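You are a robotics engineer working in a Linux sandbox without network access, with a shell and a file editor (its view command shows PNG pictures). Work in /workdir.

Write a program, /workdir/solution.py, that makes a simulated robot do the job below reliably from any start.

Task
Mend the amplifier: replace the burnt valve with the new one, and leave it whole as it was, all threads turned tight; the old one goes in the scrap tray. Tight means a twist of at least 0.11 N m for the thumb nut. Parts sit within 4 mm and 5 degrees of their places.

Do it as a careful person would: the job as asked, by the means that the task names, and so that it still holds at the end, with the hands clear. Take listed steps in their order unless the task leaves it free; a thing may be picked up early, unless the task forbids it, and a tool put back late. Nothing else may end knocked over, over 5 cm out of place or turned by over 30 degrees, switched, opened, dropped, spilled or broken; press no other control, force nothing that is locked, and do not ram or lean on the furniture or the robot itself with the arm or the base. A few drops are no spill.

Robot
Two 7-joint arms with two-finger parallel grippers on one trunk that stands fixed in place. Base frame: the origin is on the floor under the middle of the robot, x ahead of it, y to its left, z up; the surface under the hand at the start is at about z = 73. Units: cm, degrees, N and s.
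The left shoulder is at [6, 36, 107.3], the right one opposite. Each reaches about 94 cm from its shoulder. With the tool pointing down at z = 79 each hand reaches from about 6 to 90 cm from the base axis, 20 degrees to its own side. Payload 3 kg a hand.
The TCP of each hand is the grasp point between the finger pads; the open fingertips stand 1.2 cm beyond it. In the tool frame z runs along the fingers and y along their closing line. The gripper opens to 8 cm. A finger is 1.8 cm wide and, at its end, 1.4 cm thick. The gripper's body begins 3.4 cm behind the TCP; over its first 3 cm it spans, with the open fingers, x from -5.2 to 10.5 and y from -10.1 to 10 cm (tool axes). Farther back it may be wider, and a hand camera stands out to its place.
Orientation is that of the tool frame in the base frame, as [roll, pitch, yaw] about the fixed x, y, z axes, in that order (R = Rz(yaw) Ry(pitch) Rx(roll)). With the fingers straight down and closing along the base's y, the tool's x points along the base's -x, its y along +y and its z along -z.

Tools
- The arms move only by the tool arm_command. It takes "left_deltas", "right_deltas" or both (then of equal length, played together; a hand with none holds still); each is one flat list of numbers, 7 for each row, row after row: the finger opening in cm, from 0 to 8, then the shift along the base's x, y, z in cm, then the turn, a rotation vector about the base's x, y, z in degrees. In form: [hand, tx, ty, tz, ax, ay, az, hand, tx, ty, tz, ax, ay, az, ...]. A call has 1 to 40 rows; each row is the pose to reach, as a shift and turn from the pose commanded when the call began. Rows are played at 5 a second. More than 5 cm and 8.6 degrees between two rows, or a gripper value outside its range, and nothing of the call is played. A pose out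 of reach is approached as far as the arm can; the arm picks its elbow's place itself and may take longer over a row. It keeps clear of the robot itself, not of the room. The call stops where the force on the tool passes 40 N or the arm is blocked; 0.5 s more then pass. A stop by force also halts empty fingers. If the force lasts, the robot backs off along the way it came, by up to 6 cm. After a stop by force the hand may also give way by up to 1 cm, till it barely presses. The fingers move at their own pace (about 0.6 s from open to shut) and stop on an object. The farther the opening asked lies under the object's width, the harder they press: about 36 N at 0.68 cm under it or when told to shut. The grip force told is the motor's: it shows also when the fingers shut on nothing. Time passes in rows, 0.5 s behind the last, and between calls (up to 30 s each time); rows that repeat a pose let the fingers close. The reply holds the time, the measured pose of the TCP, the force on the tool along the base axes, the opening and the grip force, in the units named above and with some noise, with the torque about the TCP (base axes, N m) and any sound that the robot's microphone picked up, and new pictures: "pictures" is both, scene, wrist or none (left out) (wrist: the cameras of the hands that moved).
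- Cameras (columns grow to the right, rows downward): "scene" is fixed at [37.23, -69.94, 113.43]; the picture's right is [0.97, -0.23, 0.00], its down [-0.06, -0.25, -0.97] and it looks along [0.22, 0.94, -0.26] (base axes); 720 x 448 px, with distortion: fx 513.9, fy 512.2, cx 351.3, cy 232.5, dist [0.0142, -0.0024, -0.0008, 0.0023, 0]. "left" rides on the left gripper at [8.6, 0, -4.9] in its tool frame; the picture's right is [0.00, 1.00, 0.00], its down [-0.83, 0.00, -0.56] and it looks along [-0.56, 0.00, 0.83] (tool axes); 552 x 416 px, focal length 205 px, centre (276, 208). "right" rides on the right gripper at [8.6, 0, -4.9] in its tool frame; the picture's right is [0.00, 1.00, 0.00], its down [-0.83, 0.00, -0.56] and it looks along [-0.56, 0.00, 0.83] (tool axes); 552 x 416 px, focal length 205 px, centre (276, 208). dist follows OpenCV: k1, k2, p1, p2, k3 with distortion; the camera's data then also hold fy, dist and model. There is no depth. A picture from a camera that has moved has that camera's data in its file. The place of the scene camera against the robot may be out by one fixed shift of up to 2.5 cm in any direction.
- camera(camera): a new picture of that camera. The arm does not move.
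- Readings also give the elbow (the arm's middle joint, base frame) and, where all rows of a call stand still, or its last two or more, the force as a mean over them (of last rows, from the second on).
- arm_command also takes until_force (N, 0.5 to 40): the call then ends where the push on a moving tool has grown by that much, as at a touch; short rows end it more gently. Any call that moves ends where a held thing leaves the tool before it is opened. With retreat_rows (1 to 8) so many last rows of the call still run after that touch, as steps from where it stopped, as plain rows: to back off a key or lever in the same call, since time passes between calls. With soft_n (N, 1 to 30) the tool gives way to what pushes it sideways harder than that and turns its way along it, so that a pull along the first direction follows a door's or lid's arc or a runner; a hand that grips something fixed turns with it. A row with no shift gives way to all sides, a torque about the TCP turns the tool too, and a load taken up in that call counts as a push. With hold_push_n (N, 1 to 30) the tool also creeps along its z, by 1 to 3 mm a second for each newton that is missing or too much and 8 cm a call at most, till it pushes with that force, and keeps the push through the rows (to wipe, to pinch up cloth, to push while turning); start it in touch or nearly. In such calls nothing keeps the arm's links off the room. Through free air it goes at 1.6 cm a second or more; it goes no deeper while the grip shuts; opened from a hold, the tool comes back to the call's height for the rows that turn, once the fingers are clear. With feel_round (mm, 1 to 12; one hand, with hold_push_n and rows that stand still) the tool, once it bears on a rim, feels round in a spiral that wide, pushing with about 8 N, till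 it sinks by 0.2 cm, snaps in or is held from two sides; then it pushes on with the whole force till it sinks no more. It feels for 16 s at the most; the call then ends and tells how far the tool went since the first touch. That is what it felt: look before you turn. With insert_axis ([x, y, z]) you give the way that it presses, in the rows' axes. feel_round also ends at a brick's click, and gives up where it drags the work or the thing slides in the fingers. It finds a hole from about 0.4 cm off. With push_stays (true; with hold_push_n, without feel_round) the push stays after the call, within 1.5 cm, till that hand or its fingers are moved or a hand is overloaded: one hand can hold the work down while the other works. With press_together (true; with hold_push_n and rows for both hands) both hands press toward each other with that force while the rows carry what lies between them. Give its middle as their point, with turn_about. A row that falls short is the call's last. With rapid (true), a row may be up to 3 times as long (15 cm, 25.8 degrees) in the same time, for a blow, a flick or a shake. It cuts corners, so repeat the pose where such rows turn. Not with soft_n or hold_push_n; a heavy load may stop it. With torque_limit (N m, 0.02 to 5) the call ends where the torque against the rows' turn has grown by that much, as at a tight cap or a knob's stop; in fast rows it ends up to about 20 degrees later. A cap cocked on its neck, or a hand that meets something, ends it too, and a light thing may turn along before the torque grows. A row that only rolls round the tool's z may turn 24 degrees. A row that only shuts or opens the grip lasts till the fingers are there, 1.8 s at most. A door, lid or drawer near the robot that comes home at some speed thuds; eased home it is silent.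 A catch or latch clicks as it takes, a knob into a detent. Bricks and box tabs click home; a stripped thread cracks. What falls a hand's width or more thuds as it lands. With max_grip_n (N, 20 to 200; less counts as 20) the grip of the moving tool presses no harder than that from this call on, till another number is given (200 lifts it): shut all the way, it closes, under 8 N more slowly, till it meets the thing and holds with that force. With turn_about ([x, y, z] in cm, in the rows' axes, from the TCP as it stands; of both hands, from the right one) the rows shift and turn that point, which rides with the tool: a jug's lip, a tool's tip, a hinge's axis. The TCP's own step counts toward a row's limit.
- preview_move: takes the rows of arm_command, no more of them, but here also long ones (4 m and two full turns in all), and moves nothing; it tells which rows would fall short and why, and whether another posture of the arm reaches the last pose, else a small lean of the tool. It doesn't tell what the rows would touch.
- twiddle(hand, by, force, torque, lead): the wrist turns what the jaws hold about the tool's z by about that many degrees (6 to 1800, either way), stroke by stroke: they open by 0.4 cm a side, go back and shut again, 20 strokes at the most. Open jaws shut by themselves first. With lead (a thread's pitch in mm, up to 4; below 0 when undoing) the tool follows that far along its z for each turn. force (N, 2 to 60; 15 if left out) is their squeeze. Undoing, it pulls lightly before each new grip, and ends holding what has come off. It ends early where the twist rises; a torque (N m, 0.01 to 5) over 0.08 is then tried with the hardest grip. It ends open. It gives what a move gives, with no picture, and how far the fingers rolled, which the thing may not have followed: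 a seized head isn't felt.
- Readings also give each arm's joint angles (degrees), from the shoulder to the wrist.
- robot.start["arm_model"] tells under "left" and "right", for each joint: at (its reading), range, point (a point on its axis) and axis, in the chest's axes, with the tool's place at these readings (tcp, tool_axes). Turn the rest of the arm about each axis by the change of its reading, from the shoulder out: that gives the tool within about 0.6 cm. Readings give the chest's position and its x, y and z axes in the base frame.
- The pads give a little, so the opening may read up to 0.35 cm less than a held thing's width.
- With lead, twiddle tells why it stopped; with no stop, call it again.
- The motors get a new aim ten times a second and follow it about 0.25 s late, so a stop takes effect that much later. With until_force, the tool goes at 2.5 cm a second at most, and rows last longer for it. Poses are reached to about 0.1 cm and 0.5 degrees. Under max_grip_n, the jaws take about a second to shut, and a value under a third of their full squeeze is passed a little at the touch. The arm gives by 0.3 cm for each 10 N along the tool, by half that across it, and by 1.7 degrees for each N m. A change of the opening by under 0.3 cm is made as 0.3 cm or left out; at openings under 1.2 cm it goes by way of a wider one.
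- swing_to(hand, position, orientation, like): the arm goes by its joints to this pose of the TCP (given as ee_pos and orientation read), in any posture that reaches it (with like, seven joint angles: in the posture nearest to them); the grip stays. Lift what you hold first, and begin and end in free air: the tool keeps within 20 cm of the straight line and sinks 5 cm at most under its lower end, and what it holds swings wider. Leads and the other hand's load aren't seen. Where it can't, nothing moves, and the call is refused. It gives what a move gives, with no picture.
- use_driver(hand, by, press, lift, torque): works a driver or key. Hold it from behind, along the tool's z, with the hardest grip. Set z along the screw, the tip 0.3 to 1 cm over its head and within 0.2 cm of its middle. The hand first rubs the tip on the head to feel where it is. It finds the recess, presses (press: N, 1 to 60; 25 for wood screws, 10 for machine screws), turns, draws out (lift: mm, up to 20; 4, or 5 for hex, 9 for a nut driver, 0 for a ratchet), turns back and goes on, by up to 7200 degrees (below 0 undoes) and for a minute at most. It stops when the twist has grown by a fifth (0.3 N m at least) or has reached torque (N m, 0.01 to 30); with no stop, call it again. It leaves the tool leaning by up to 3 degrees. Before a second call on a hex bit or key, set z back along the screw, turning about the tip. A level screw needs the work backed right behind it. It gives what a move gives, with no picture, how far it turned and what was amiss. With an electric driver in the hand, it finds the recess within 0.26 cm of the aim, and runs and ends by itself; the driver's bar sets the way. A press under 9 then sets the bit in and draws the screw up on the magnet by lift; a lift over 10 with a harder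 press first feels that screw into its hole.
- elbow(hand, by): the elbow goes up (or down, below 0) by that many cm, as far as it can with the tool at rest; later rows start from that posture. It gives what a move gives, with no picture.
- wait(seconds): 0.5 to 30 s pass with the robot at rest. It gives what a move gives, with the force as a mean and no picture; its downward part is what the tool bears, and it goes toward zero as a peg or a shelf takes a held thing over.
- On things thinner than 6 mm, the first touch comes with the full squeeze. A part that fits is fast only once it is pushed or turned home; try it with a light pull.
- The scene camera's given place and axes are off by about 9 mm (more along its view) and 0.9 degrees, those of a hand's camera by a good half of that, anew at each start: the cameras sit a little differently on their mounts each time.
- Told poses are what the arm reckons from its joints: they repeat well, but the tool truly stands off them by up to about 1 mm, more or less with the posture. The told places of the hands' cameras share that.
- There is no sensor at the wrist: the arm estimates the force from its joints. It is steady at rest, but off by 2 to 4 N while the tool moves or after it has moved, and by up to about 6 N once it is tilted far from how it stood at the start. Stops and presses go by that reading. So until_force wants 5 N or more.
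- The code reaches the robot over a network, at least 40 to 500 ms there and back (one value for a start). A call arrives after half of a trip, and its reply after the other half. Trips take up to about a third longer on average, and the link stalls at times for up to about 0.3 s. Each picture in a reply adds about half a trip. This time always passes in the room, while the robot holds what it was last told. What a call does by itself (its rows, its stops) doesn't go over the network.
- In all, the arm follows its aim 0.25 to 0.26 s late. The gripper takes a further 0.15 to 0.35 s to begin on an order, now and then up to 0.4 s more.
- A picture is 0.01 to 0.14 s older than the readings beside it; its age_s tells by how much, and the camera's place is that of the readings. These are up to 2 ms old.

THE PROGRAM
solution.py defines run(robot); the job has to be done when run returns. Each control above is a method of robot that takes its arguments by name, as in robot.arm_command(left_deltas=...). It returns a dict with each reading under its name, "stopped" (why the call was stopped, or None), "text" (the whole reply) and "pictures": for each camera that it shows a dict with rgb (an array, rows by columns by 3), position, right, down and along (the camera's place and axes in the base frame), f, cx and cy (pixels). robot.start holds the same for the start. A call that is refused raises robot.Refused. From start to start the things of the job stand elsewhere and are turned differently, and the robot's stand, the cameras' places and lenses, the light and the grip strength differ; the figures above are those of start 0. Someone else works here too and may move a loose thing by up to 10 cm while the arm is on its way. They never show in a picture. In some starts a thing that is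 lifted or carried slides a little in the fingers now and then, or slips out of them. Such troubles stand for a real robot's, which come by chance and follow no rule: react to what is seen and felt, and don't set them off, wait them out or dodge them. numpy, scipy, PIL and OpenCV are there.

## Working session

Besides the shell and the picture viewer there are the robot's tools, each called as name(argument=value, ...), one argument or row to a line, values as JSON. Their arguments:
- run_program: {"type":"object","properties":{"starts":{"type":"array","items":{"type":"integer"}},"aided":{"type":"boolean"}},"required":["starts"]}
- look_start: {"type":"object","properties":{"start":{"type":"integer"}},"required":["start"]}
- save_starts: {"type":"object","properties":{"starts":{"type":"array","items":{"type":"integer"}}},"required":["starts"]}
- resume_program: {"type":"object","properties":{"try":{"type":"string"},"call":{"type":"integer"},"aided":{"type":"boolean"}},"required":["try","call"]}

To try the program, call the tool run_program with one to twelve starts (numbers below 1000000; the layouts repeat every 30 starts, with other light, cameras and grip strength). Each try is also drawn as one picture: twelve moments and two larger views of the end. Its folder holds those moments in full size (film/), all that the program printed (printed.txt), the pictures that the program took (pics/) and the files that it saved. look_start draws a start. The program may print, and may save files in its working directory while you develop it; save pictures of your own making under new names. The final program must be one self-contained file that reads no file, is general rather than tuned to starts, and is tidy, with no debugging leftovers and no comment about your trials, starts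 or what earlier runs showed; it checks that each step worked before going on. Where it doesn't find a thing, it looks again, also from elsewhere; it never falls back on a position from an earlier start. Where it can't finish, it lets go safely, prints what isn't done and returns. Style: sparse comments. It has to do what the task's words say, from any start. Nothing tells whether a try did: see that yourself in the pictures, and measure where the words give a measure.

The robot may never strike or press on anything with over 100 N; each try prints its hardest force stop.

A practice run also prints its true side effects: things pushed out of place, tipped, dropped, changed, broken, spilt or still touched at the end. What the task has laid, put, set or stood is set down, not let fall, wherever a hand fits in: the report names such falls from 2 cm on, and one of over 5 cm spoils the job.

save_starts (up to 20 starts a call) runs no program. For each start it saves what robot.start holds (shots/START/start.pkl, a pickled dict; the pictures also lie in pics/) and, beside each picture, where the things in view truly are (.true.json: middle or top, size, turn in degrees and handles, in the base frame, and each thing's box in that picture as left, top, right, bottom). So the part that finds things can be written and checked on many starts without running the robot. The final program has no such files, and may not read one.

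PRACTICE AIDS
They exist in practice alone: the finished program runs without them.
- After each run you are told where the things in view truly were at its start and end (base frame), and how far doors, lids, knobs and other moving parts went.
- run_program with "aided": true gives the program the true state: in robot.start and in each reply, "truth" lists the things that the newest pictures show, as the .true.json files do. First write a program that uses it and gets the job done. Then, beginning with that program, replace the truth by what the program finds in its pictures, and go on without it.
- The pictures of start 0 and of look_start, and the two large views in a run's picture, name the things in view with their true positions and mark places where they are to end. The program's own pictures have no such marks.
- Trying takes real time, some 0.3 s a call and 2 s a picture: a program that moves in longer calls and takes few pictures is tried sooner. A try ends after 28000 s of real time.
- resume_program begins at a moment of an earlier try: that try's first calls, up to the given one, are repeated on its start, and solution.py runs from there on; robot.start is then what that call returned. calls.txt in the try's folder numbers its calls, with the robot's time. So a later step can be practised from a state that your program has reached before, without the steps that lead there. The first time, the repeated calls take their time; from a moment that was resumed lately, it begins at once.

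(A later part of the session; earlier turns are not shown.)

run_program(
  starts=[43,44,45,46,47,48,49,50,51,52,53,54],
  aided=true,
)

```text
start 43: the program ran to its end; ended at 2762 s after 1264 calls; force stops 1, the hardest at 40 N; side effects: none; picture: runs/045_start43/film.png
truly, at the start (base frame, cm): valve cage middle [58.6, 9.0, 85.5], turned -90.0 degrees; valve middle [58.6, 10.2, 83.3], turned -90.0 degrees; valve middle [44.3, 12.5, 74.5], turned -150.0 degrees; thumb nut middle [55.8, 17.8, 89.5], turned -90.0 degrees; thumb nut middle [61.4, 17.8, 89.5], turned -90.0 degrees; thumb nut middle [55.8, 0.2, 89.5], turned -90.0 degrees; thumb nut middle [61.4, 0.2, 89.5], turned -90.0 degrees; burnt valve middle [58.6, 4.4, 83.3], turned -90.0 degrees; scrap top [68.3, -14.0, 73.4], turned -90.0 degrees; scrap tray middle [68.3, -14.0, 74.6], turned -90.0 degrees; covered pickup middle [56.8, -27.3, 74.2], turned -94.0 degrees; valve holder middle [55.3, -12.5, 73.9], turned -90.0 degrees; valve amp middle [61.1, 9.0, 81.4], turned -90.0 degrees; tailpiece middle [71.3, -28.0, 73.7], turned -93.0 degrees; open-coil pickup middle [56.8, -34.5, 74.2], turned -87.0 degrees
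truly, at the end (base frame, cm): valve cage middle [58.2, 8.8, 85.5], turned -90.0 degrees; valve middle [58.2, 10.1, 83.3], turned -90.0 degrees; valve middle [58.2, 4.3, 83.3], turned -170.0 degrees; thumb nut middle [55.4, 17.7, 89.5], turned -106.0 degrees; thumb nut middle [61.0, 17.7, 89.5], turned -113.0 degrees; thumb nut middle [55.4, 0.1, 89.5], turned -173.0 degrees; thumb nut middle [61.0, 0.1, 89.5], turned -121.0 degrees; burnt valve middle [68.8, -13.9, 74.9], turned -1.0 degrees; scrap top [68.4, -14.0, 73.4], turned -90.0 degrees; saddle box middle [52.1, 55.0, 73.8], turned -94.0 degrees; open-coil pickup middle [56.8, -34.5, 74.2], turned -87.0 degrees; jack box middle [59.7, 54.8, 73.9], turned -87.0 degrees; pick tin middle [52.3, 64.5, 73.8], turned -85.0 degrees; covered pickup middle [56.8, -27.3, 74.2], turned -94.0 degrees; guitar body middle [65.7, -63.0, 77.0], turned -90.0 degrees; pin box middle [59.9, 64.2, 73.8], turned -96.0 degrees
truly, parts that move: brown parts box right side turns from 90 (shut) to 0 (open) degrees: 0 at the start, 0 to 0 on the way, 0 at the end; brown parts box right front ear turns from 90 (shut) to 0 (open) degrees: -0 at the start, -0 to -0 on the way, -0 at the end
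1251 Setback: a thumb nut did not find its stud
1448 Setback: a thumb nut is not on its stud
1511 Setback: the thumb nut slipped out of the fingers
1985 Setback: the thumb nut could not be laid out for a good grasp
2301 Setback: the thumb nut is no longer where it was seen
2346 Setback: the thumb nut is no longer where it was seen
2395 Setback: the thumb nut lay where no hand could grasp it
2762 The amplifier is mended.

start 44: the program ran to its end; ended at 4039 s after 2229 calls; force stops 0; side effects: none; picture: runs/045_start44/film.png
truly, at the start (base frame, cm): valve cage middle [58.6, 9.0, 85.5], turned -90.0 degrees; valve middle [58.6, 10.2, 83.3], turned -90.0 degrees; valve middle [36.4, -14.4, 74.5], turned 141.0 degrees; thumb nut middle [55.8, 17.8, 89.5], turned -90.0 degrees; thumb nut middle [61.4, 17.8, 89.5], turned -90.0 degrees; thumb nut middle [55.8, 0.2, 89.5], turned -90.0 degrees; thumb nut middle [61.4, 0.2, 89.5], turned -90.0 degrees; burnt valve middle [58.6, 4.4, 83.3], turned -90.0 degrees; scrap top [68.3, -14.0, 73.4], turned -90.0 degrees; valve holder middle [55.3, -12.5, 73.9], turned -90.0 degrees; covered pickup middle [56.8, -27.3, 74.2], turned -94.0 degrees; scrap tray middle [68.3, -14.0, 74.6], turned -90.0 degrees; valve amp middle [61.1, 9.0, 81.4], turned -90.0 degrees; open-coil pickup middle [56.8, -34.5, 74.2], turned -87.0 degrees
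truly, at the end (base frame, cm): valve cage middle [58.5, 9.0, 85.5], turned -90.0 degrees; valve middle [58.5, 10.2, 83.3], turned -90.0 degrees; valve middle [58.6, 4.4, 83.3], turned -171.0 degrees; thumb nut middle [55.7, 17.8, 89.5], turned -111.0 degrees; thumb nut middle [55.8, 0.2, 89.5], turned -113.0 degrees; thumb nut middle [61.4, 0.2, 89.5], turned -128.0 degrees; burnt valve middle [68.1, -13.7, 74.9], turned 0.0 degrees; scrap top [68.3, -14.0, 73.4], turned -90.0 degrees; saddle box middle [52.1, 55.0, 73.8], turned -94.0 degrees; open-coil pickup middle [56.8, -34.5, 74.2], turned -87.0 degrees; jack box middle [59.7, 54.8, 73.9], turned -87.0 degrees; pick tin middle [52.3, 64.5, 73.8], turned -85.0 degrees; covered pickup middle [56.8, -27.3, 74.2], turned -94.0 degrees; guitar body middle [65.7, -63.0, 77.0], turned -90.0 degrees; pin box middle [59.9, 64.2, 73.8], turned -96.0 degrees; guitar bridge middle [70.8, -34.5, 73.6], turned -86.0 degrees
truly, parts that move: brown parts box right side turns from 90 (shut) to 0 (open) degrees: 0 at the start, 0 to 0 on the way, 0 at the end; brown parts box right front ear turns from 90 (shut) to 0 (open) degrees: -0 at the start, -0 to -0 on the way, -0 at the end; brown parts box right back ear turns from 90 (shut) to 0 (open) degrees: 0 at the start, 0 to 0 on the way, 0 at the end; brown parts box right lid wing turns from 90 (shut) to 0 (open) degrees: 0 at the start, 0 to 0 on the way, 0 at the end; brown parts box lid turns from 90 (shut) to 0 (open) degrees: -0 at the start, -0 to -0 on the way, -0 at the end
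1059 Setback: the thumb nut slipped out of the fingers
1474 Setback: the thumb nut could not be laid out for a good grasp
1900 Setback: the thumb nut could not be laid out for a good grasp
2332 Setback: the thumb nut could not be laid out for a good grasp
2759 Setback: the thumb nut could not be laid out for a good grasp
2939 Setback: the thumb nut slipped out of the fingers
3370 Setback: the thumb nut could not be laid out for a good grasp
3510 Setback: the thumb nut slipped out of the fingers
4039 The amplifier is mended.

start 45: the program ran to its end; ended at 1268 s after 554 calls; force stops 0; side effects: none; picture: runs/045_start45/film.png
truly, at the start (base frame, cm): valve cage middle [58.6, 9.0, 85.5], turned -90.0 degrees; valve middle [58.6, 10.2, 83.3], turned -90.0 degrees; valve middle [45.5, -0.7, 74.6], turned 11.0 degrees; thumb nut middle [55.8, 17.8, 89.5], turned -90.0 degrees; thumb nut middle [61.4, 17.8, 89.5], turned -90.0 degrees; thumb nut middle [55.8, 0.2, 89.5], turned -90.0 degrees; thumb nut middle [61.4, 0.2, 89.5], turned -90.0 degrees; burnt valve middle [58.6, 4.4, 83.3], turned -90.0 degrees; scrap top [68.3, -14.0, 73.4], turned -90.0 degrees; covered pickup middle [56.8, -27.3, 74.2], turned -94.0 degrees; valve holder middle [55.3, -12.5, 73.9], turned -90.0 degrees; open-coil pickup middle [56.8, -34.5, 74.2], turned -87.0 degrees; scrap tray middle [68.3, -14.0, 74.6], turned -90.0 degrees; tailpiece middle [71.3, -28.0, 73.7], turned -93.0 degrees; valve amp middle [61.1, 9.0, 81.4], turned -90.0 degrees; guitar bridge middle [70.8, -34.5, 73.6], turned -86.0 degrees
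truly, at the end (base frame, cm): valve cage middle [58.5, 9.0, 85.5], turned -90.0 degrees; valve middle [58.6, 10.2, 83.3], turned -90.0 degrees; valve middle [58.6, 4.4, 83.3], turned 179.0 degrees; thumb nut middle [55.7, 17.8, 89.5], turned -106.0 degrees; thumb nut middle [61.3, 17.8, 89.5], turned -107.0 degrees; thumb nut middle [55.8, 0.2, 89.5], turned -110.0 degrees; thumb nut middle [61.4, 0.2, 89.5], turned -120.0 degrees; burnt valve middle [68.1, -13.8, 74.9], turned 0.0 degrees; scrap top [68.3, -14.0, 73.4], turned -90.0 degrees; saddle box middle [52.1, 55.0, 73.8], turned -94.0 degrees; open-coil pickup middle [56.8, -34.5, 74.2], turned -87.0 degrees; jack box middle [59.7, 54.8, 73.9], turned -87.0 degrees; covered pickup middle [56.8, -27.3, 74.2], turned -94.0 degrees; guitar body middle [65.7, -63.0, 77.0], turned -90.0 degrees; pin box middle [59.9, 64.2, 73.8], turned -96.0 degrees; guitar bridge middle [70.8, -34.5, 73.6], turned -86.0 degrees
truly, parts that move: brown parts box right side turns from 90 (shut) to 0 (open) degrees: 0 at the start, 0 to 0 on the way, 0 at the end; brown parts box right back ear turns from 90 (shut) to 0 (open) degrees: 0 at the start, 0 to 0 on the way, 0 at the end; brown parts box right lid wing turns from 90 (shut) to 0 (open) degrees: 0 at the start, 0 to 0 on the way, 0 at the end
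1268 The amplifier is mended.

start 46: the program ran to its end; ended at 1310 s after 602 calls; force stops 0; side effects: none; picture: runs/045_start46/film.png
truly, at the start (base frame, cm): valve cage middle [58.6, 14.0, 85.5], turned -90.0 degrees; valve middle [58.6, 15.2, 83.3], turned -90.0 degrees; valve middle [47.3, 5.5, 74.5], turned 130.0 degrees; thumb nut middle [55.8, 22.8, 89.5], turned -90.0 degrees; thumb nut middle [61.4, 22.8, 89.5], turned -90.0 degrees; thumb nut middle [55.8, 5.2, 89.5], turned -90.0 degrees; thumb nut middle [61.4, 5.2, 89.5], turned -90.0 degrees; burnt valve middle [58.6, 9.4, 83.3], turned -90.0 degrees; scrap top [68.3, -9.0, 73.4], turned -90.0 degrees; valve amp middle [61.2, 14.0, 81.4], turned -90.0 degrees; scrap tray middle [68.3, -9.0, 74.6], turned -90.0 degrees; covered pickup middle [56.8, -22.3, 74.2], turned -94.0 degrees; valve holder middle [55.3, -7.5, 73.9], turned -90.0 degrees
truly, at the end (base frame, cm): valve cage middle [58.6, 14.0, 85.5], turned -90.0 degrees; valve middle [58.6, 9.4, 83.3], turned 173.0 degrees; thumb nut middle [55.7, 22.8, 89.5], turned -109.0 degrees; thumb nut middle [61.3, 22.8, 89.5], turned -98.0 degrees; thumb nut middle [55.8, 5.2, 89.5], turned -98.0 degrees; thumb nut middle [61.4, 5.2, 89.5], turned -109.0 degrees; burnt valve middle [68.8, -8.8, 74.9], turned 0.0 degrees; scrap top [68.4, -9.0, 73.4], turned -90.0 degrees; saddle box middle [52.1, 60.0, 73.8], turned -94.0 degrees; open-coil pickup middle [56.8, -29.5, 74.2], turned -87.0 degrees; jack box middle [59.7, 59.8, 73.9], turned -87.0 degrees; guitar body middle [65.7, -58.0, 77.0], turned -90.0 degrees; pick tin middle [52.3, 69.5, 73.8], turned -85.0 degrees; covered pickup middle [56.8,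 -22.3, 74.2], turned -94.0 degrees; pin box middle [59.9, 69.2, 73.8], turned -96.0 degrees
truly, parts that move: brown parts box right side turns from 90 (shut) to 0 (open) degrees: 0 at the start, 0 to 0 on the way, 0 at the end; brown parts box right back ear turns from 90 (shut) to 0 (open) degrees: 0 at the start, 0 to 0 on the way, 0 at the end; brown parts box right lid wing turns from 90 (shut) to 0 (open) degrees: 0 at the start, 0 to 0 on the way, 0 at the end; brown parts box right front ear turns from 90 (shut) to 0 (open) degrees: -0 at the start, -0 to -0 on the way, -0 at the end
640 Setback: the new valve slipped out of the fingers
1310 The amplifier is mended.

start 47: the program ran to its end; ended at 440 s after 259 calls; force stops 0; side effects: none; picture: runs/045_start47/film.png
truly, at the start (base frame, cm): valve cage middle [63.6, 14.0, 85.5], turned -90.0 degrees; valve middle [63.6, 15.2, 83.3], turned -90.0 degrees; valve middle [50.4, 18.6, 74.5], turned -149.0 degrees; thumb nut middle [60.8, 22.8, 89.5], turned -90.0 degrees; thumb nut middle [66.4, 22.8, 89.5], turned -90.0 degrees; thumb nut middle [60.8, 5.2, 89.5], turned -90.0 degrees; thumb nut middle [66.4, 5.2, 89.5], turned -90.0 degrees; burnt valve middle [63.6, 9.4, 83.3], turned -90.0 degrees; scrap top [73.3, -9.0, 73.4], turned -90.0 degrees; covered pickup middle [61.8, -22.3, 74.2], turned -94.0 degrees; open-coil pickup middle [61.8, -29.5, 74.2], turned -87.0 degrees; valve holder middle [60.3, -7.5, 73.9], turned -90.0 degrees; tailpiece middle [76.3, -23.0, 73.7], turned -93.0 degrees; scrap tray middle [73.3, -9.0, 74.6], turned -90.0 degrees; guitar bridge middle [75.8, -29.5, 73.6], turned -86.0 degrees
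truly, at the end (base frame, cm): valve cage middle [63.6, 14.0, 85.5], turned -90.0 degrees; valve middle [50.4, 18.6, 74.5], turned -149.0 degrees; thumb nut middle [60.8, 22.8, 89.5], turned -90.0 degrees; thumb nut middle [66.4, 22.8, 89.5], turned -90.0 degrees; thumb nut middle [64.6, -16.0, 73.6], turned -87.0 degrees; burnt valve middle [63.6, 9.4, 83.3], turned -90.0 degrees; scrap top [73.3, -9.0, 73.4], turned -90.0 degrees; saddle box middle [57.1, 60.0, 73.8], turned -94.0 degrees; open-coil pickup middle [61.8, -29.5, 74.2], turned -87.0 degrees; jack box middle [64.7, 59.8, 73.9], turned -87.0 degrees; guitar body middle [70.7, -58.0, 77.0], turned -90.0 degrees; pick tin middle [57.3, 69.5, 73.8], turned -85.0 degrees; covered pickup middle [61.8, -22.3, 74.2], turned -94.0 degrees
60 Setback: a thumb nut is not on its stud
69 Setback: a thumb nut is on its stud after all
92 Setback: a thumb nut is not on its stud
100 Setback: a thumb nut is on its stud after all
123 Setback: a thumb nut is not on its stud
132 Setback: a thumb nut is on its stud after all
262 Setback: there is no room to lay the thumb nut down
282 Setback: there is no room to lay the thumb nut down
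303 Setback: there is no room to lay the thumb nut down
324 Setback: there is no room to lay the thumb nut down
344 Setback: there is no room to lay the thumb nut down
365 Setback: there is no room to lay the thumb nut down
387 Setback: there is no room to lay the thumb nut down
408 Setback: there is no room to lay the thumb nut down
428 Setback: there is no room to lay the thumb nut down
440 Not done: take a thumb nut off; take a thumb nut off; take a thumb nut off; take the cage off; take the damper off; put the burnt valve in the scrap tray; plug the new valve in; put the damper back; put the cage back; turn a thumb nut tight; turn a thumb nut tight; turn a thumb nut tight; turn a thumb nut tight

start 48: the program ran to its end; ended at 1406 s after 624 calls; force stops 0; side effects: none; picture: runs/045_start48/film.png
truly, at the start (base frame, cm): valve cage middle [58.6, 14.0, 85.5], turned -90.0 degrees; valve middle [58.6, 15.2, 83.3], turned -90.0 degrees; valve middle [41.0, -10.4, 74.5], turned 137.0 degrees; thumb nut middle [55.8, 22.8, 89.5], turned -90.0 degrees; thumb nut middle [61.4, 22.8, 89.5], turned -90.0 degrees; thumb nut middle [55.8, 5.2, 89.5], turned -90.0 degrees; thumb nut middle [61.4, 5.2, 89.5], turned -90.0 degrees; burnt valve middle [58.6, 9.4, 83.3], turned -90.0 degrees; scrap top [68.3, -9.0, 73.4], turned -90.0 degrees; valve amp middle [61.1, 14.0, 81.4], turned -90.0 degrees; valve holder middle [55.3, -7.5, 73.9], turned -90.0 degrees; covered pickup middle [56.8, -22.3, 74.2], turned -94.0 degrees
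truly, at the end (base frame, cm): valve cage middle [58.6, 14.0, 85.5], turned -90.0 degrees; thumb nut middle [55.8, 22.8, 89.5], turned -106.0 degrees; thumb nut middle [61.4, 22.8, 89.5], turned -103.0 degrees; thumb nut middle [61.4, 5.2, 89.5], turned -109.0 degrees; burnt valve middle [67.8, -8.8, 74.9], turned 0.0 degrees; scrap top [68.2, -9.0, 73.4], turned -90.0 degrees; open-coil pickup middle [56.8, -29.5, 74.2], turned -87.0 degrees; guitar body middle [65.7, -58.0, 77.0], turned -90.0 degrees; covered pickup middle [56.8, -22.3, 74.2], turned -94.0 degrees
truly, parts that move: brown parts box right back ear turns from 90 (shut) to 0 (open) degrees: 0 at the start, 0 to 0 on the way, 0 at the end; brown parts box right side turns from 90 (shut) to 0 (open) degrees: 0 at the start, 0 to 0 on the way, 0 at the end; brown parts box right front ear turns from 90 (shut) to 0 (open) degrees: -0 at the start, -0 to -0 on the way, -0 at the end
1052 Setback: the thumb nut is no longer where it was seen
1244 Setback: a thumb nut has slid in the fingers
1406 The amplifier is mended.

start 49: the program ran to its end; ended at 1351 s after 602 calls; force stops 0; side effects: none; picture: runs/045_start49/film.png
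truly, at the start (base frame, cm): valve cage middle [58.6, -1.0, 85.5], turned -90.0 degrees; valve middle [58.6, 0.2, 83.3], turned -90.0 degrees; valve middle [66.2, -23.6, 74.5], turned 61.0 degrees; thumb nut middle [55.8, 7.8, 89.5], turned -90.0 degrees; thumb nut middle [61.4, 7.8, 89.5], turned -90.0 degrees; thumb nut middle [55.8, -9.8, 89.5], turned -90.0 degrees; thumb nut middle [61.4, -9.8, 89.5], turned -90.0 degrees; burnt valve middle [58.6, -5.6, 83.3], turned -90.0 degrees; scrap top [46.2, -11.8, 73.4], turned 89.0 degrees; valve holder middle [61.1, -27.3, 73.9], turned -109.0 degrees; covered pickup middle [56.8, -37.3, 74.2], turned -94.0 degrees
truly, at the end (base frame, cm): valve cage middle [58.7, -1.0, 85.5], turned -90.0 degrees; valve middle [58.6, 0.2, 83.3], turned -90.0 degrees; valve middle [58.6, -5.6, 83.3], turned 162.0 degrees; thumb nut middle [55.8, 7.8, 89.5], turned -111.0 degrees; thumb nut middle [61.4, 7.8, 89.5], turned -110.0 degrees; thumb nut middle [55.8, -9.8, 89.5], turned -99.0 degrees; thumb nut middle [61.4, -9.8, 89.5], turned -103.0 degrees; burnt valve middle [46.0, -12.7, 74.9], turned -1.0 degrees; scrap top [45.9, -11.9, 73.4], turned 88.0 degrees; open-coil pickup middle [56.8, -44.5, 74.2], turned -87.0 degrees; covered pickup middle [56.8, -37.3, 74.2], turned -94.0 degrees; valve holder middle [61.1, -27.3, 73.9], turned -109.0 degrees; guitar bridge middle [70.8, -44.5, 73.6], turned -86.0 degrees; tailpiece middle [71.3, -38.0, 73.7], turned -93.0 degrees
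truly, parts that move: brown parts box right back ear turns from 90 (shut) to 0 (open) degrees: 0 at the start, 0 to 0 on the way, 0 at the end; brown parts box right side turns from 90 (shut) to 0 (open) degrees: 0 at the start, 0 to 0 on the way, 0 at the end
790 Setback: the valve cage is no longer where it was seen
1351 The amplifier is mended.

start 50: the program ran to its end; ended at 1287 s after 577 calls; force stops 0; side effects: none; picture: runs/045_start50/film.png
truly, at the start (base frame, cm): valve cage middle [58.6, 9.0, 85.5], turned -90.0 degrees; valve middle [58.6, 10.2, 83.3], turned -90.0 degrees; valve middle [48.0, 1.8, 74.5], turned 129.0 degrees; thumb nut middle [55.8, 17.8, 89.5], turned -90.0 degrees; thumb nut middle [61.4, 17.8, 89.5], turned -90.0 degrees; thumb nut middle [55.8, 0.2, 89.5], turned -90.0 degrees; thumb nut middle [61.4, 0.2, 89.5], turned -90.0 degrees; burnt valve middle [58.6, 4.4, 83.3], turned -90.0 degrees; scrap top [68.3, -14.0, 73.4], turned -90.0 degrees; valve holder middle [55.3, -12.5, 73.9], turned -90.0 degrees; covered pickup middle [56.8, -27.3, 74.2], turned -94.0 degrees; valve amp middle [61.1, 9.0, 81.4], turned -90.0 degrees; scrap tray middle [68.3, -14.0, 74.6], turned -90.0 degrees; open-coil pickup middle [56.8, -34.5, 74.2], turned -87.0 degrees; tailpiece middle [71.3, -28.0, 73.7], turned -93.0 degrees; leaflet middle [85.5, 21.6, 86.3], turned -85.0 degrees
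truly, at the end (base frame, cm): valve cage middle [58.6, 9.0, 85.5], turned -90.0 degrees; valve middle [58.6, 10.2, 83.3], turned -90.0 degrees; valve middle [58.6, 4.4, 83.3], turned -155.0 degrees; thumb nut middle [55.7, 17.8, 89.5], turned -105.0 degrees; thumb nut middle [61.3, 17.8, 89.5], turned -112.0 degrees; thumb nut middle [55.8, 0.2, 89.5], turned -115.0 degrees; thumb nut middle [61.4, 0.2, 89.5], turned -102.0 degrees; burnt valve middle [68.4, -13.8, 74.9], turned 2.0 degrees; scrap top [68.4, -14.0, 73.4], turned -90.0 degrees; saddle box middle [52.1, 55.0, 73.8], turned -94.0 degrees; open-coil pickup middle [56.8, -34.5, 74.2], turned -87.0 degrees; jack box middle [59.7, 54.8, 73.9], turned -87.0 degrees; pick tin middle [52.3, 64.5, 73.8], turned -85.0 degrees; covered pickup middle [56.8, -27.3, 74.2], turned -94.0 degrees; guitar body middle [65.7, -63.0, 77.0], turned -90.0 degrees; pin box middle [59.9, 64.2, 73.8], turned -96.0 degrees
truly, parts that move: brown parts box right side turns from 90 (shut) to 0 (open) degrees: 0 at the start, 0 to 0 on the way, 0 at the end; brown parts box right front ear turns from 90 (shut) to 0 (open) degrees: -0 at the start, -0 to -0 on the way, -0 at the end
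1287 The amplifier is mended.

start 51: the program ran to its end; ended at 1466 s after 553 calls; force stops 0; side effects: none; picture: runs/045_start51/film.png
truly, at the start (base frame, cm): valve cage middle [63.6, 9.0, 85.5], turned -90.0 degrees; valve middle [63.6, 10.2, 83.3], turned -90.0 degrees; valve middle [53.8, -20.4, 74.6], turned 176.0 degrees; thumb nut middle [60.8, 17.8, 89.5], turned -90.0 degrees; thumb nut middle [66.4, 17.8, 89.5], turned -90.0 degrees; thumb nut middle [60.8, 0.2, 89.5], turned -90.0 degrees; thumb nut middle [66.4, 0.2, 89.5], turned -90.0 degrees; burnt valve middle [63.6, 4.4, 83.3], turned -90.0 degrees; scrap top [73.3, -14.0, 73.4], turned -90.0 degrees; valve amp middle [66.2, 9.0, 81.4], turned -90.0 degrees; saddle box middle [57.1, 55.0, 73.8], turned -94.0 degrees; jack box middle [64.7, 54.8, 73.9], turned -87.0 degrees; covered pickup middle [61.8, -27.3, 74.2], turned -94.0 degrees; open-coil pickup middle [61.8, -34.5, 74.2], turned -87.0 degrees; valve holder middle [60.3, -12.5, 73.9], turned -90.0 degrees
truly, at the end (base frame, cm): valve cage middle [63.7, 9.0, 85.5], turned -90.0 degrees; valve middle [63.6, 10.2, 83.3], turned -90.0 degrees; valve middle [63.6, 4.4, 83.3], turned 180.0 degrees; thumb nut middle [60.8, 17.8, 89.5], turned -120.0 degrees; thumb nut middle [66.4, 17.8, 89.5], turned -116.0 degrees; thumb nut middle [60.7, 0.2, 89.5], turned -119.0 degrees; thumb nut middle [66.3, 0.2, 89.5], turned -119.0 degrees; burnt valve middle [73.8, -13.8, 74.9], turned 0.0 degrees; scrap top [73.4, -14.0, 73.4], turned -90.0 degrees; saddle box middle [57.1, 55.0, 73.8], turned -94.0 degrees; open-coil pickup middle [61.8, -34.5, 74.2], turned -87.0 degrees; jack box middle [64.7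, 54.8, 73.9], turned -87.0 degrees; pick tin middle [57.3, 64.5, 73.8], turned -85.0 degrees; covered pickup middle [61.8, -27.3, 74.2], turned -94.0 degrees; pin box middle [64.9, 64.2, 73.8], turned -96.0 degrees; guitar body middle [70.7, -63.0, 77.0], turned -90.0 degrees
truly, parts that move: brown parts box right side turns from 90 (shut) to 0 (open) degrees: 0 at the start, 0 to 0 on the way, 0 at the end; brown parts box right back ear turns from 90 (shut) to 0 (open) degrees: 0 at the start, 0 to 0 on the way, 0 at the end; brown parts box right lid wing turns from 90 (shut) to 0 (open) degrees: 0 at the start, 0 to 0 on the way, 0 at the end; brown parts box right front ear turns from 90 (shut) to 0 (open) degrees: -0 at the start, -0 to -0 on the way, -0 at the end
1466 The amplifier is mended.

start 52: the program ran to its end; ended at 1452 s after 546 calls; force stops 0; side effects: none; picture: runs/045_start52/film.png
truly, at the start (base frame, cm): valve cage middle [58.6, 19.0, 85.5], turned -90.0 degrees; valve middle [58.6, 20.2, 83.3], turned -90.0 degrees; valve middle [41.8, 10.4, 74.5], turned 153.0 degrees; thumb nut middle [55.8, 27.8, 89.5], turned -90.0 degrees; thumb nut middle [61.4, 27.8, 89.5], turned -90.0 degrees; thumb nut middle [55.8, 10.2, 89.5], turned -90.0 degrees; thumb nut middle [61.4, 10.2, 89.5], turned -90.0 degrees; burnt valve middle [58.6, 14.4, 83.3], turned -90.0 degrees; scrap top [68.3, -4.0, 73.4], turned -90.0 degrees; valve holder middle [55.3, -2.5, 73.9], turned -90.0 degrees; saddle box middle [52.1, 65.0, 73.8], turned -94.0 degrees; covered pickup middle [56.8, -17.3, 74.2], turned -94.0 degrees
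truly, at the end (base frame, cm): valve cage middle [58.6, 19.0, 85.5], turned -90.0 degrees; valve middle [58.6, 20.2, 83.3], turned -90.0 degrees; valve middle [58.6, 14.4, 83.3], turned 171.0 degrees; thumb nut middle [55.7, 27.8, 89.5], turned -104.0 degrees; thumb nut middle [61.3, 27.8, 89.5], turned -105.0 degrees; thumb nut middle [55.8, 10.2, 89.5], turned -95.0 degrees; thumb nut middle [61.4, 10.2, 89.5], turned -102.0 degrees; burnt valve middle [68.0, -3.9, 74.9], turned 0.0 degrees; scrap top [68.2, -4.0, 73.4], turned -90.0 degrees; guitar body middle [65.7, -53.0, 77.0], turned -90.0 degrees; saddle box middle [52.1, 65.0, 73.8], turned -94.0 degrees; jack box middle [59.7, 64.8, 73.9], turned -87.0 degrees; open-coil pickup middle [56.8, -24.5, 74.2], turned -87.0 degrees; valve amp middle [61.1, 19.0, 81.4], turned -90.0 degrees
truly, parts that move: brown parts box right back ear turns from 90 (shut) to 0 (open) degrees: 0 at the start, 0 to 0 on the way, 0 at the end; brown parts box right side turns from 90 (shut) to 0 (open) degrees: 0 at the start, 0 to 0 on the way, 0 at the end; brown parts box right front ear turns from 90 (shut) to 0 (open) degrees: -0 at the start, -0 to -0 on the way, -0 at the end
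1452 The amplifier is mended.

start 53: the program ran to its end; ended at 1683 s after 734 calls; force stops 0; side effects: none; picture: runs/045_start53/film.png
truly, at the start (base frame, cm): valve cage middle [63.6, -1.0, 85.5], turned -90.0 degrees; valve middle [63.6, 0.2, 83.3], turned -90.0 degrees; valve middle [51.2, 9.6, 74.6], turned 114.0 degrees; thumb nut middle [60.8, 7.8, 89.5], turned -90.0 degrees; thumb nut middle [66.4, 7.8, 89.5], turned -90.0 degrees; thumb nut middle [60.8, -9.8, 89.5], turned -90.0 degrees; thumb nut middle [66.4, -9.8, 89.5], turned -90.0 degrees; burnt valve middle [63.6, -5.6, 83.3], turned -90.0 degrees; scrap top [73.3, -24.0, 73.4], turned -90.0 degrees; covered pickup middle [61.8, -37.3, 74.2], turned -94.0 degrees; valve amp middle [66.2, -1.0, 81.4], turned -90.0 degrees; open-coil pickup middle [61.8, -44.5, 74.2], turned -87.0 degrees; valve holder middle [60.3, -22.5, 73.9], turned -90.0 degrees; scrap tray middle [73.3, -24.0, 74.6], turned -90.0 degrees; tailpiece middle [76.3, -38.0, 73.7], turned -93.0 degrees
truly, at the end (base frame, cm): valve cage middle [63.7, -1.0, 85.5], turned -90.0 degrees; valve middle [63.6, 0.2, 83.3], turned -90.0 degrees; valve middle [63.6, -5.6, 83.3], turned -171.0 degrees; thumb nut middle [60.8, 7.8, 89.5], turned -106.0 degrees; thumb nut middle [66.4, 7.8, 89.5], turned 11.0 degrees; thumb nut middle [60.8, -9.8, 89.5], turned -108.0 degrees; thumb nut middle [66.4, -9.8, 89.5], turned 152.0 degrees; burnt valve middle [73.8, -23.8, 74.9], turned 0.0 degrees; scrap top [73.3, -24.0, 73.4], turned -90.0 degrees; saddle box middle [57.1, 45.0, 73.8], turned -94.0 degrees; pick tin middle [57.3, 54.5, 73.8], turned -85.0 degrees; open-coil pickup middle [61.8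, -44.5, 74.2], turned -87.0 degrees; covered pickup middle [61.8, -37.3, 74.2], turned -94.0 degrees; jack box middle [64.7, 44.8, 73.9], turned -87.0 degrees; brown parts box right front ear middle [40.4, 63.9, 73.1], turned to -0.0 degrees (shut 90.0, open 0.0); brown parts box right side middle [49.9, 63.9, 73.1], turned to 0.0 degrees (shut 90.0, open 0.0)
truly, parts that move: brown parts box right front ear turns from 90 (shut) to 0 (open) degrees: -0 at the start, -0 to -0 on the way, -0 at the end; brown parts box right side turns from 90 (shut) to 0 (open) degrees: 0 at the start, 0 to 0 on the way, 0 at the end; brown parts box right back ear turns from 90 (shut) to 0 (open) degrees: 0 at the start, 0 to 0 on the way, 0 at the end
138 Setback: the thumb nut slipped out of the fingers
355 Setback: the thumb nut slipped out of the fingers
1425 Setback: the right hand did not get where it was sent
1469 Setback: the thumb nut is no longer where it was seen
1683 The amplifier is mended.

start 54: the program ran to its end; ended at 1418 s after 692 calls; force stops 0; side effects: none; picture: runs/045_start54/film.png
truly, at the start (base frame, cm): valve cage middle [58.6, 4.0, 85.5], turned -90.0 degrees; valve middle [58.6, 5.2, 83.3], turned -90.0 degrees; valve middle [41.9, -6.6, 74.5], turned -178.0 degrees; thumb nut middle [55.8, 12.8, 89.5], turned -90.0 degrees; thumb nut middle [61.4, 12.8, 89.5], turned -90.0 degrees; thumb nut middle [55.8, -4.8, 89.5], turned -90.0 degrees; thumb nut middle [61.4, -4.8, 89.5], turned -90.0 degrees; burnt valve middle [58.6, -0.6, 83.3], turned -90.0 degrees; scrap top [68.3, -19.0, 73.4], turned -90.0 degrees; covered pickup middle [56.8, -32.3, 74.2], turned -94.0 degrees; open-coil pickup middle [56.8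, -39.5, 74.2], turned -87.0 degrees; tailpiece middle [71.3, -33.0, 73.7], turned -93.0 degrees; valve holder middle [55.3, -17.5, 73.9], turned -90.0 degrees
truly, at the end (base frame, cm): valve cage middle [58.6, 4.0, 85.5], turned -90.0 degrees; valve middle [58.6, 5.2, 83.3], turned -90.0 degrees; valve middle [58.6, -0.6, 83.3], turned -171.0 degrees; thumb nut middle [55.8, 12.8, 89.5], turned -117.0 degrees; thumb nut middle [61.4, 12.8, 89.5], turned -110.0 degrees; thumb nut middle [55.8, -4.8, 89.5], turned -105.0 degrees; thumb nut middle [61.4, -4.8, 89.5], turned 79.0 degrees; burnt valve middle [68.7, -18.8, 74.9], turned 0.0 degrees; scrap top [68.3, -19.0, 73.4], turned -90.0 degrees; open-coil pickup middle [56.8, -39.5, 74.2], turned -87.0 degrees; covered pickup middle [56.8, -32.3, 74.2], turned -94.0 degrees; guitar body middle [65.7, -68.0, 77.0], turned -90.0 degrees; guitar bridge middle [70.8, -39.5, 73.6], turned -86.0 degrees
truly, parts that move: brown parts box right side turns from 90 (shut) to 0 (open) degrees: 0 at the start, 0 to 0 on the way, 0 at the end; brown parts box right back ear turns from 90 (shut) to 0 (open) degrees: 0 at the start, 0 to 0 on the way, 0 at the end; brown parts box right front ear turns from 90 (shut) to 0 (open) degrees: -0 at the start, -0 to -0 on the way, -0 at the end
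1158 Setback: the thumb nut slipped out of the fingers
1222 Setback: the thumb nut is no longer where it was seen
1270 Setback: a thumb nut has slid in the fingers
1418 The amplifier is mended.
```

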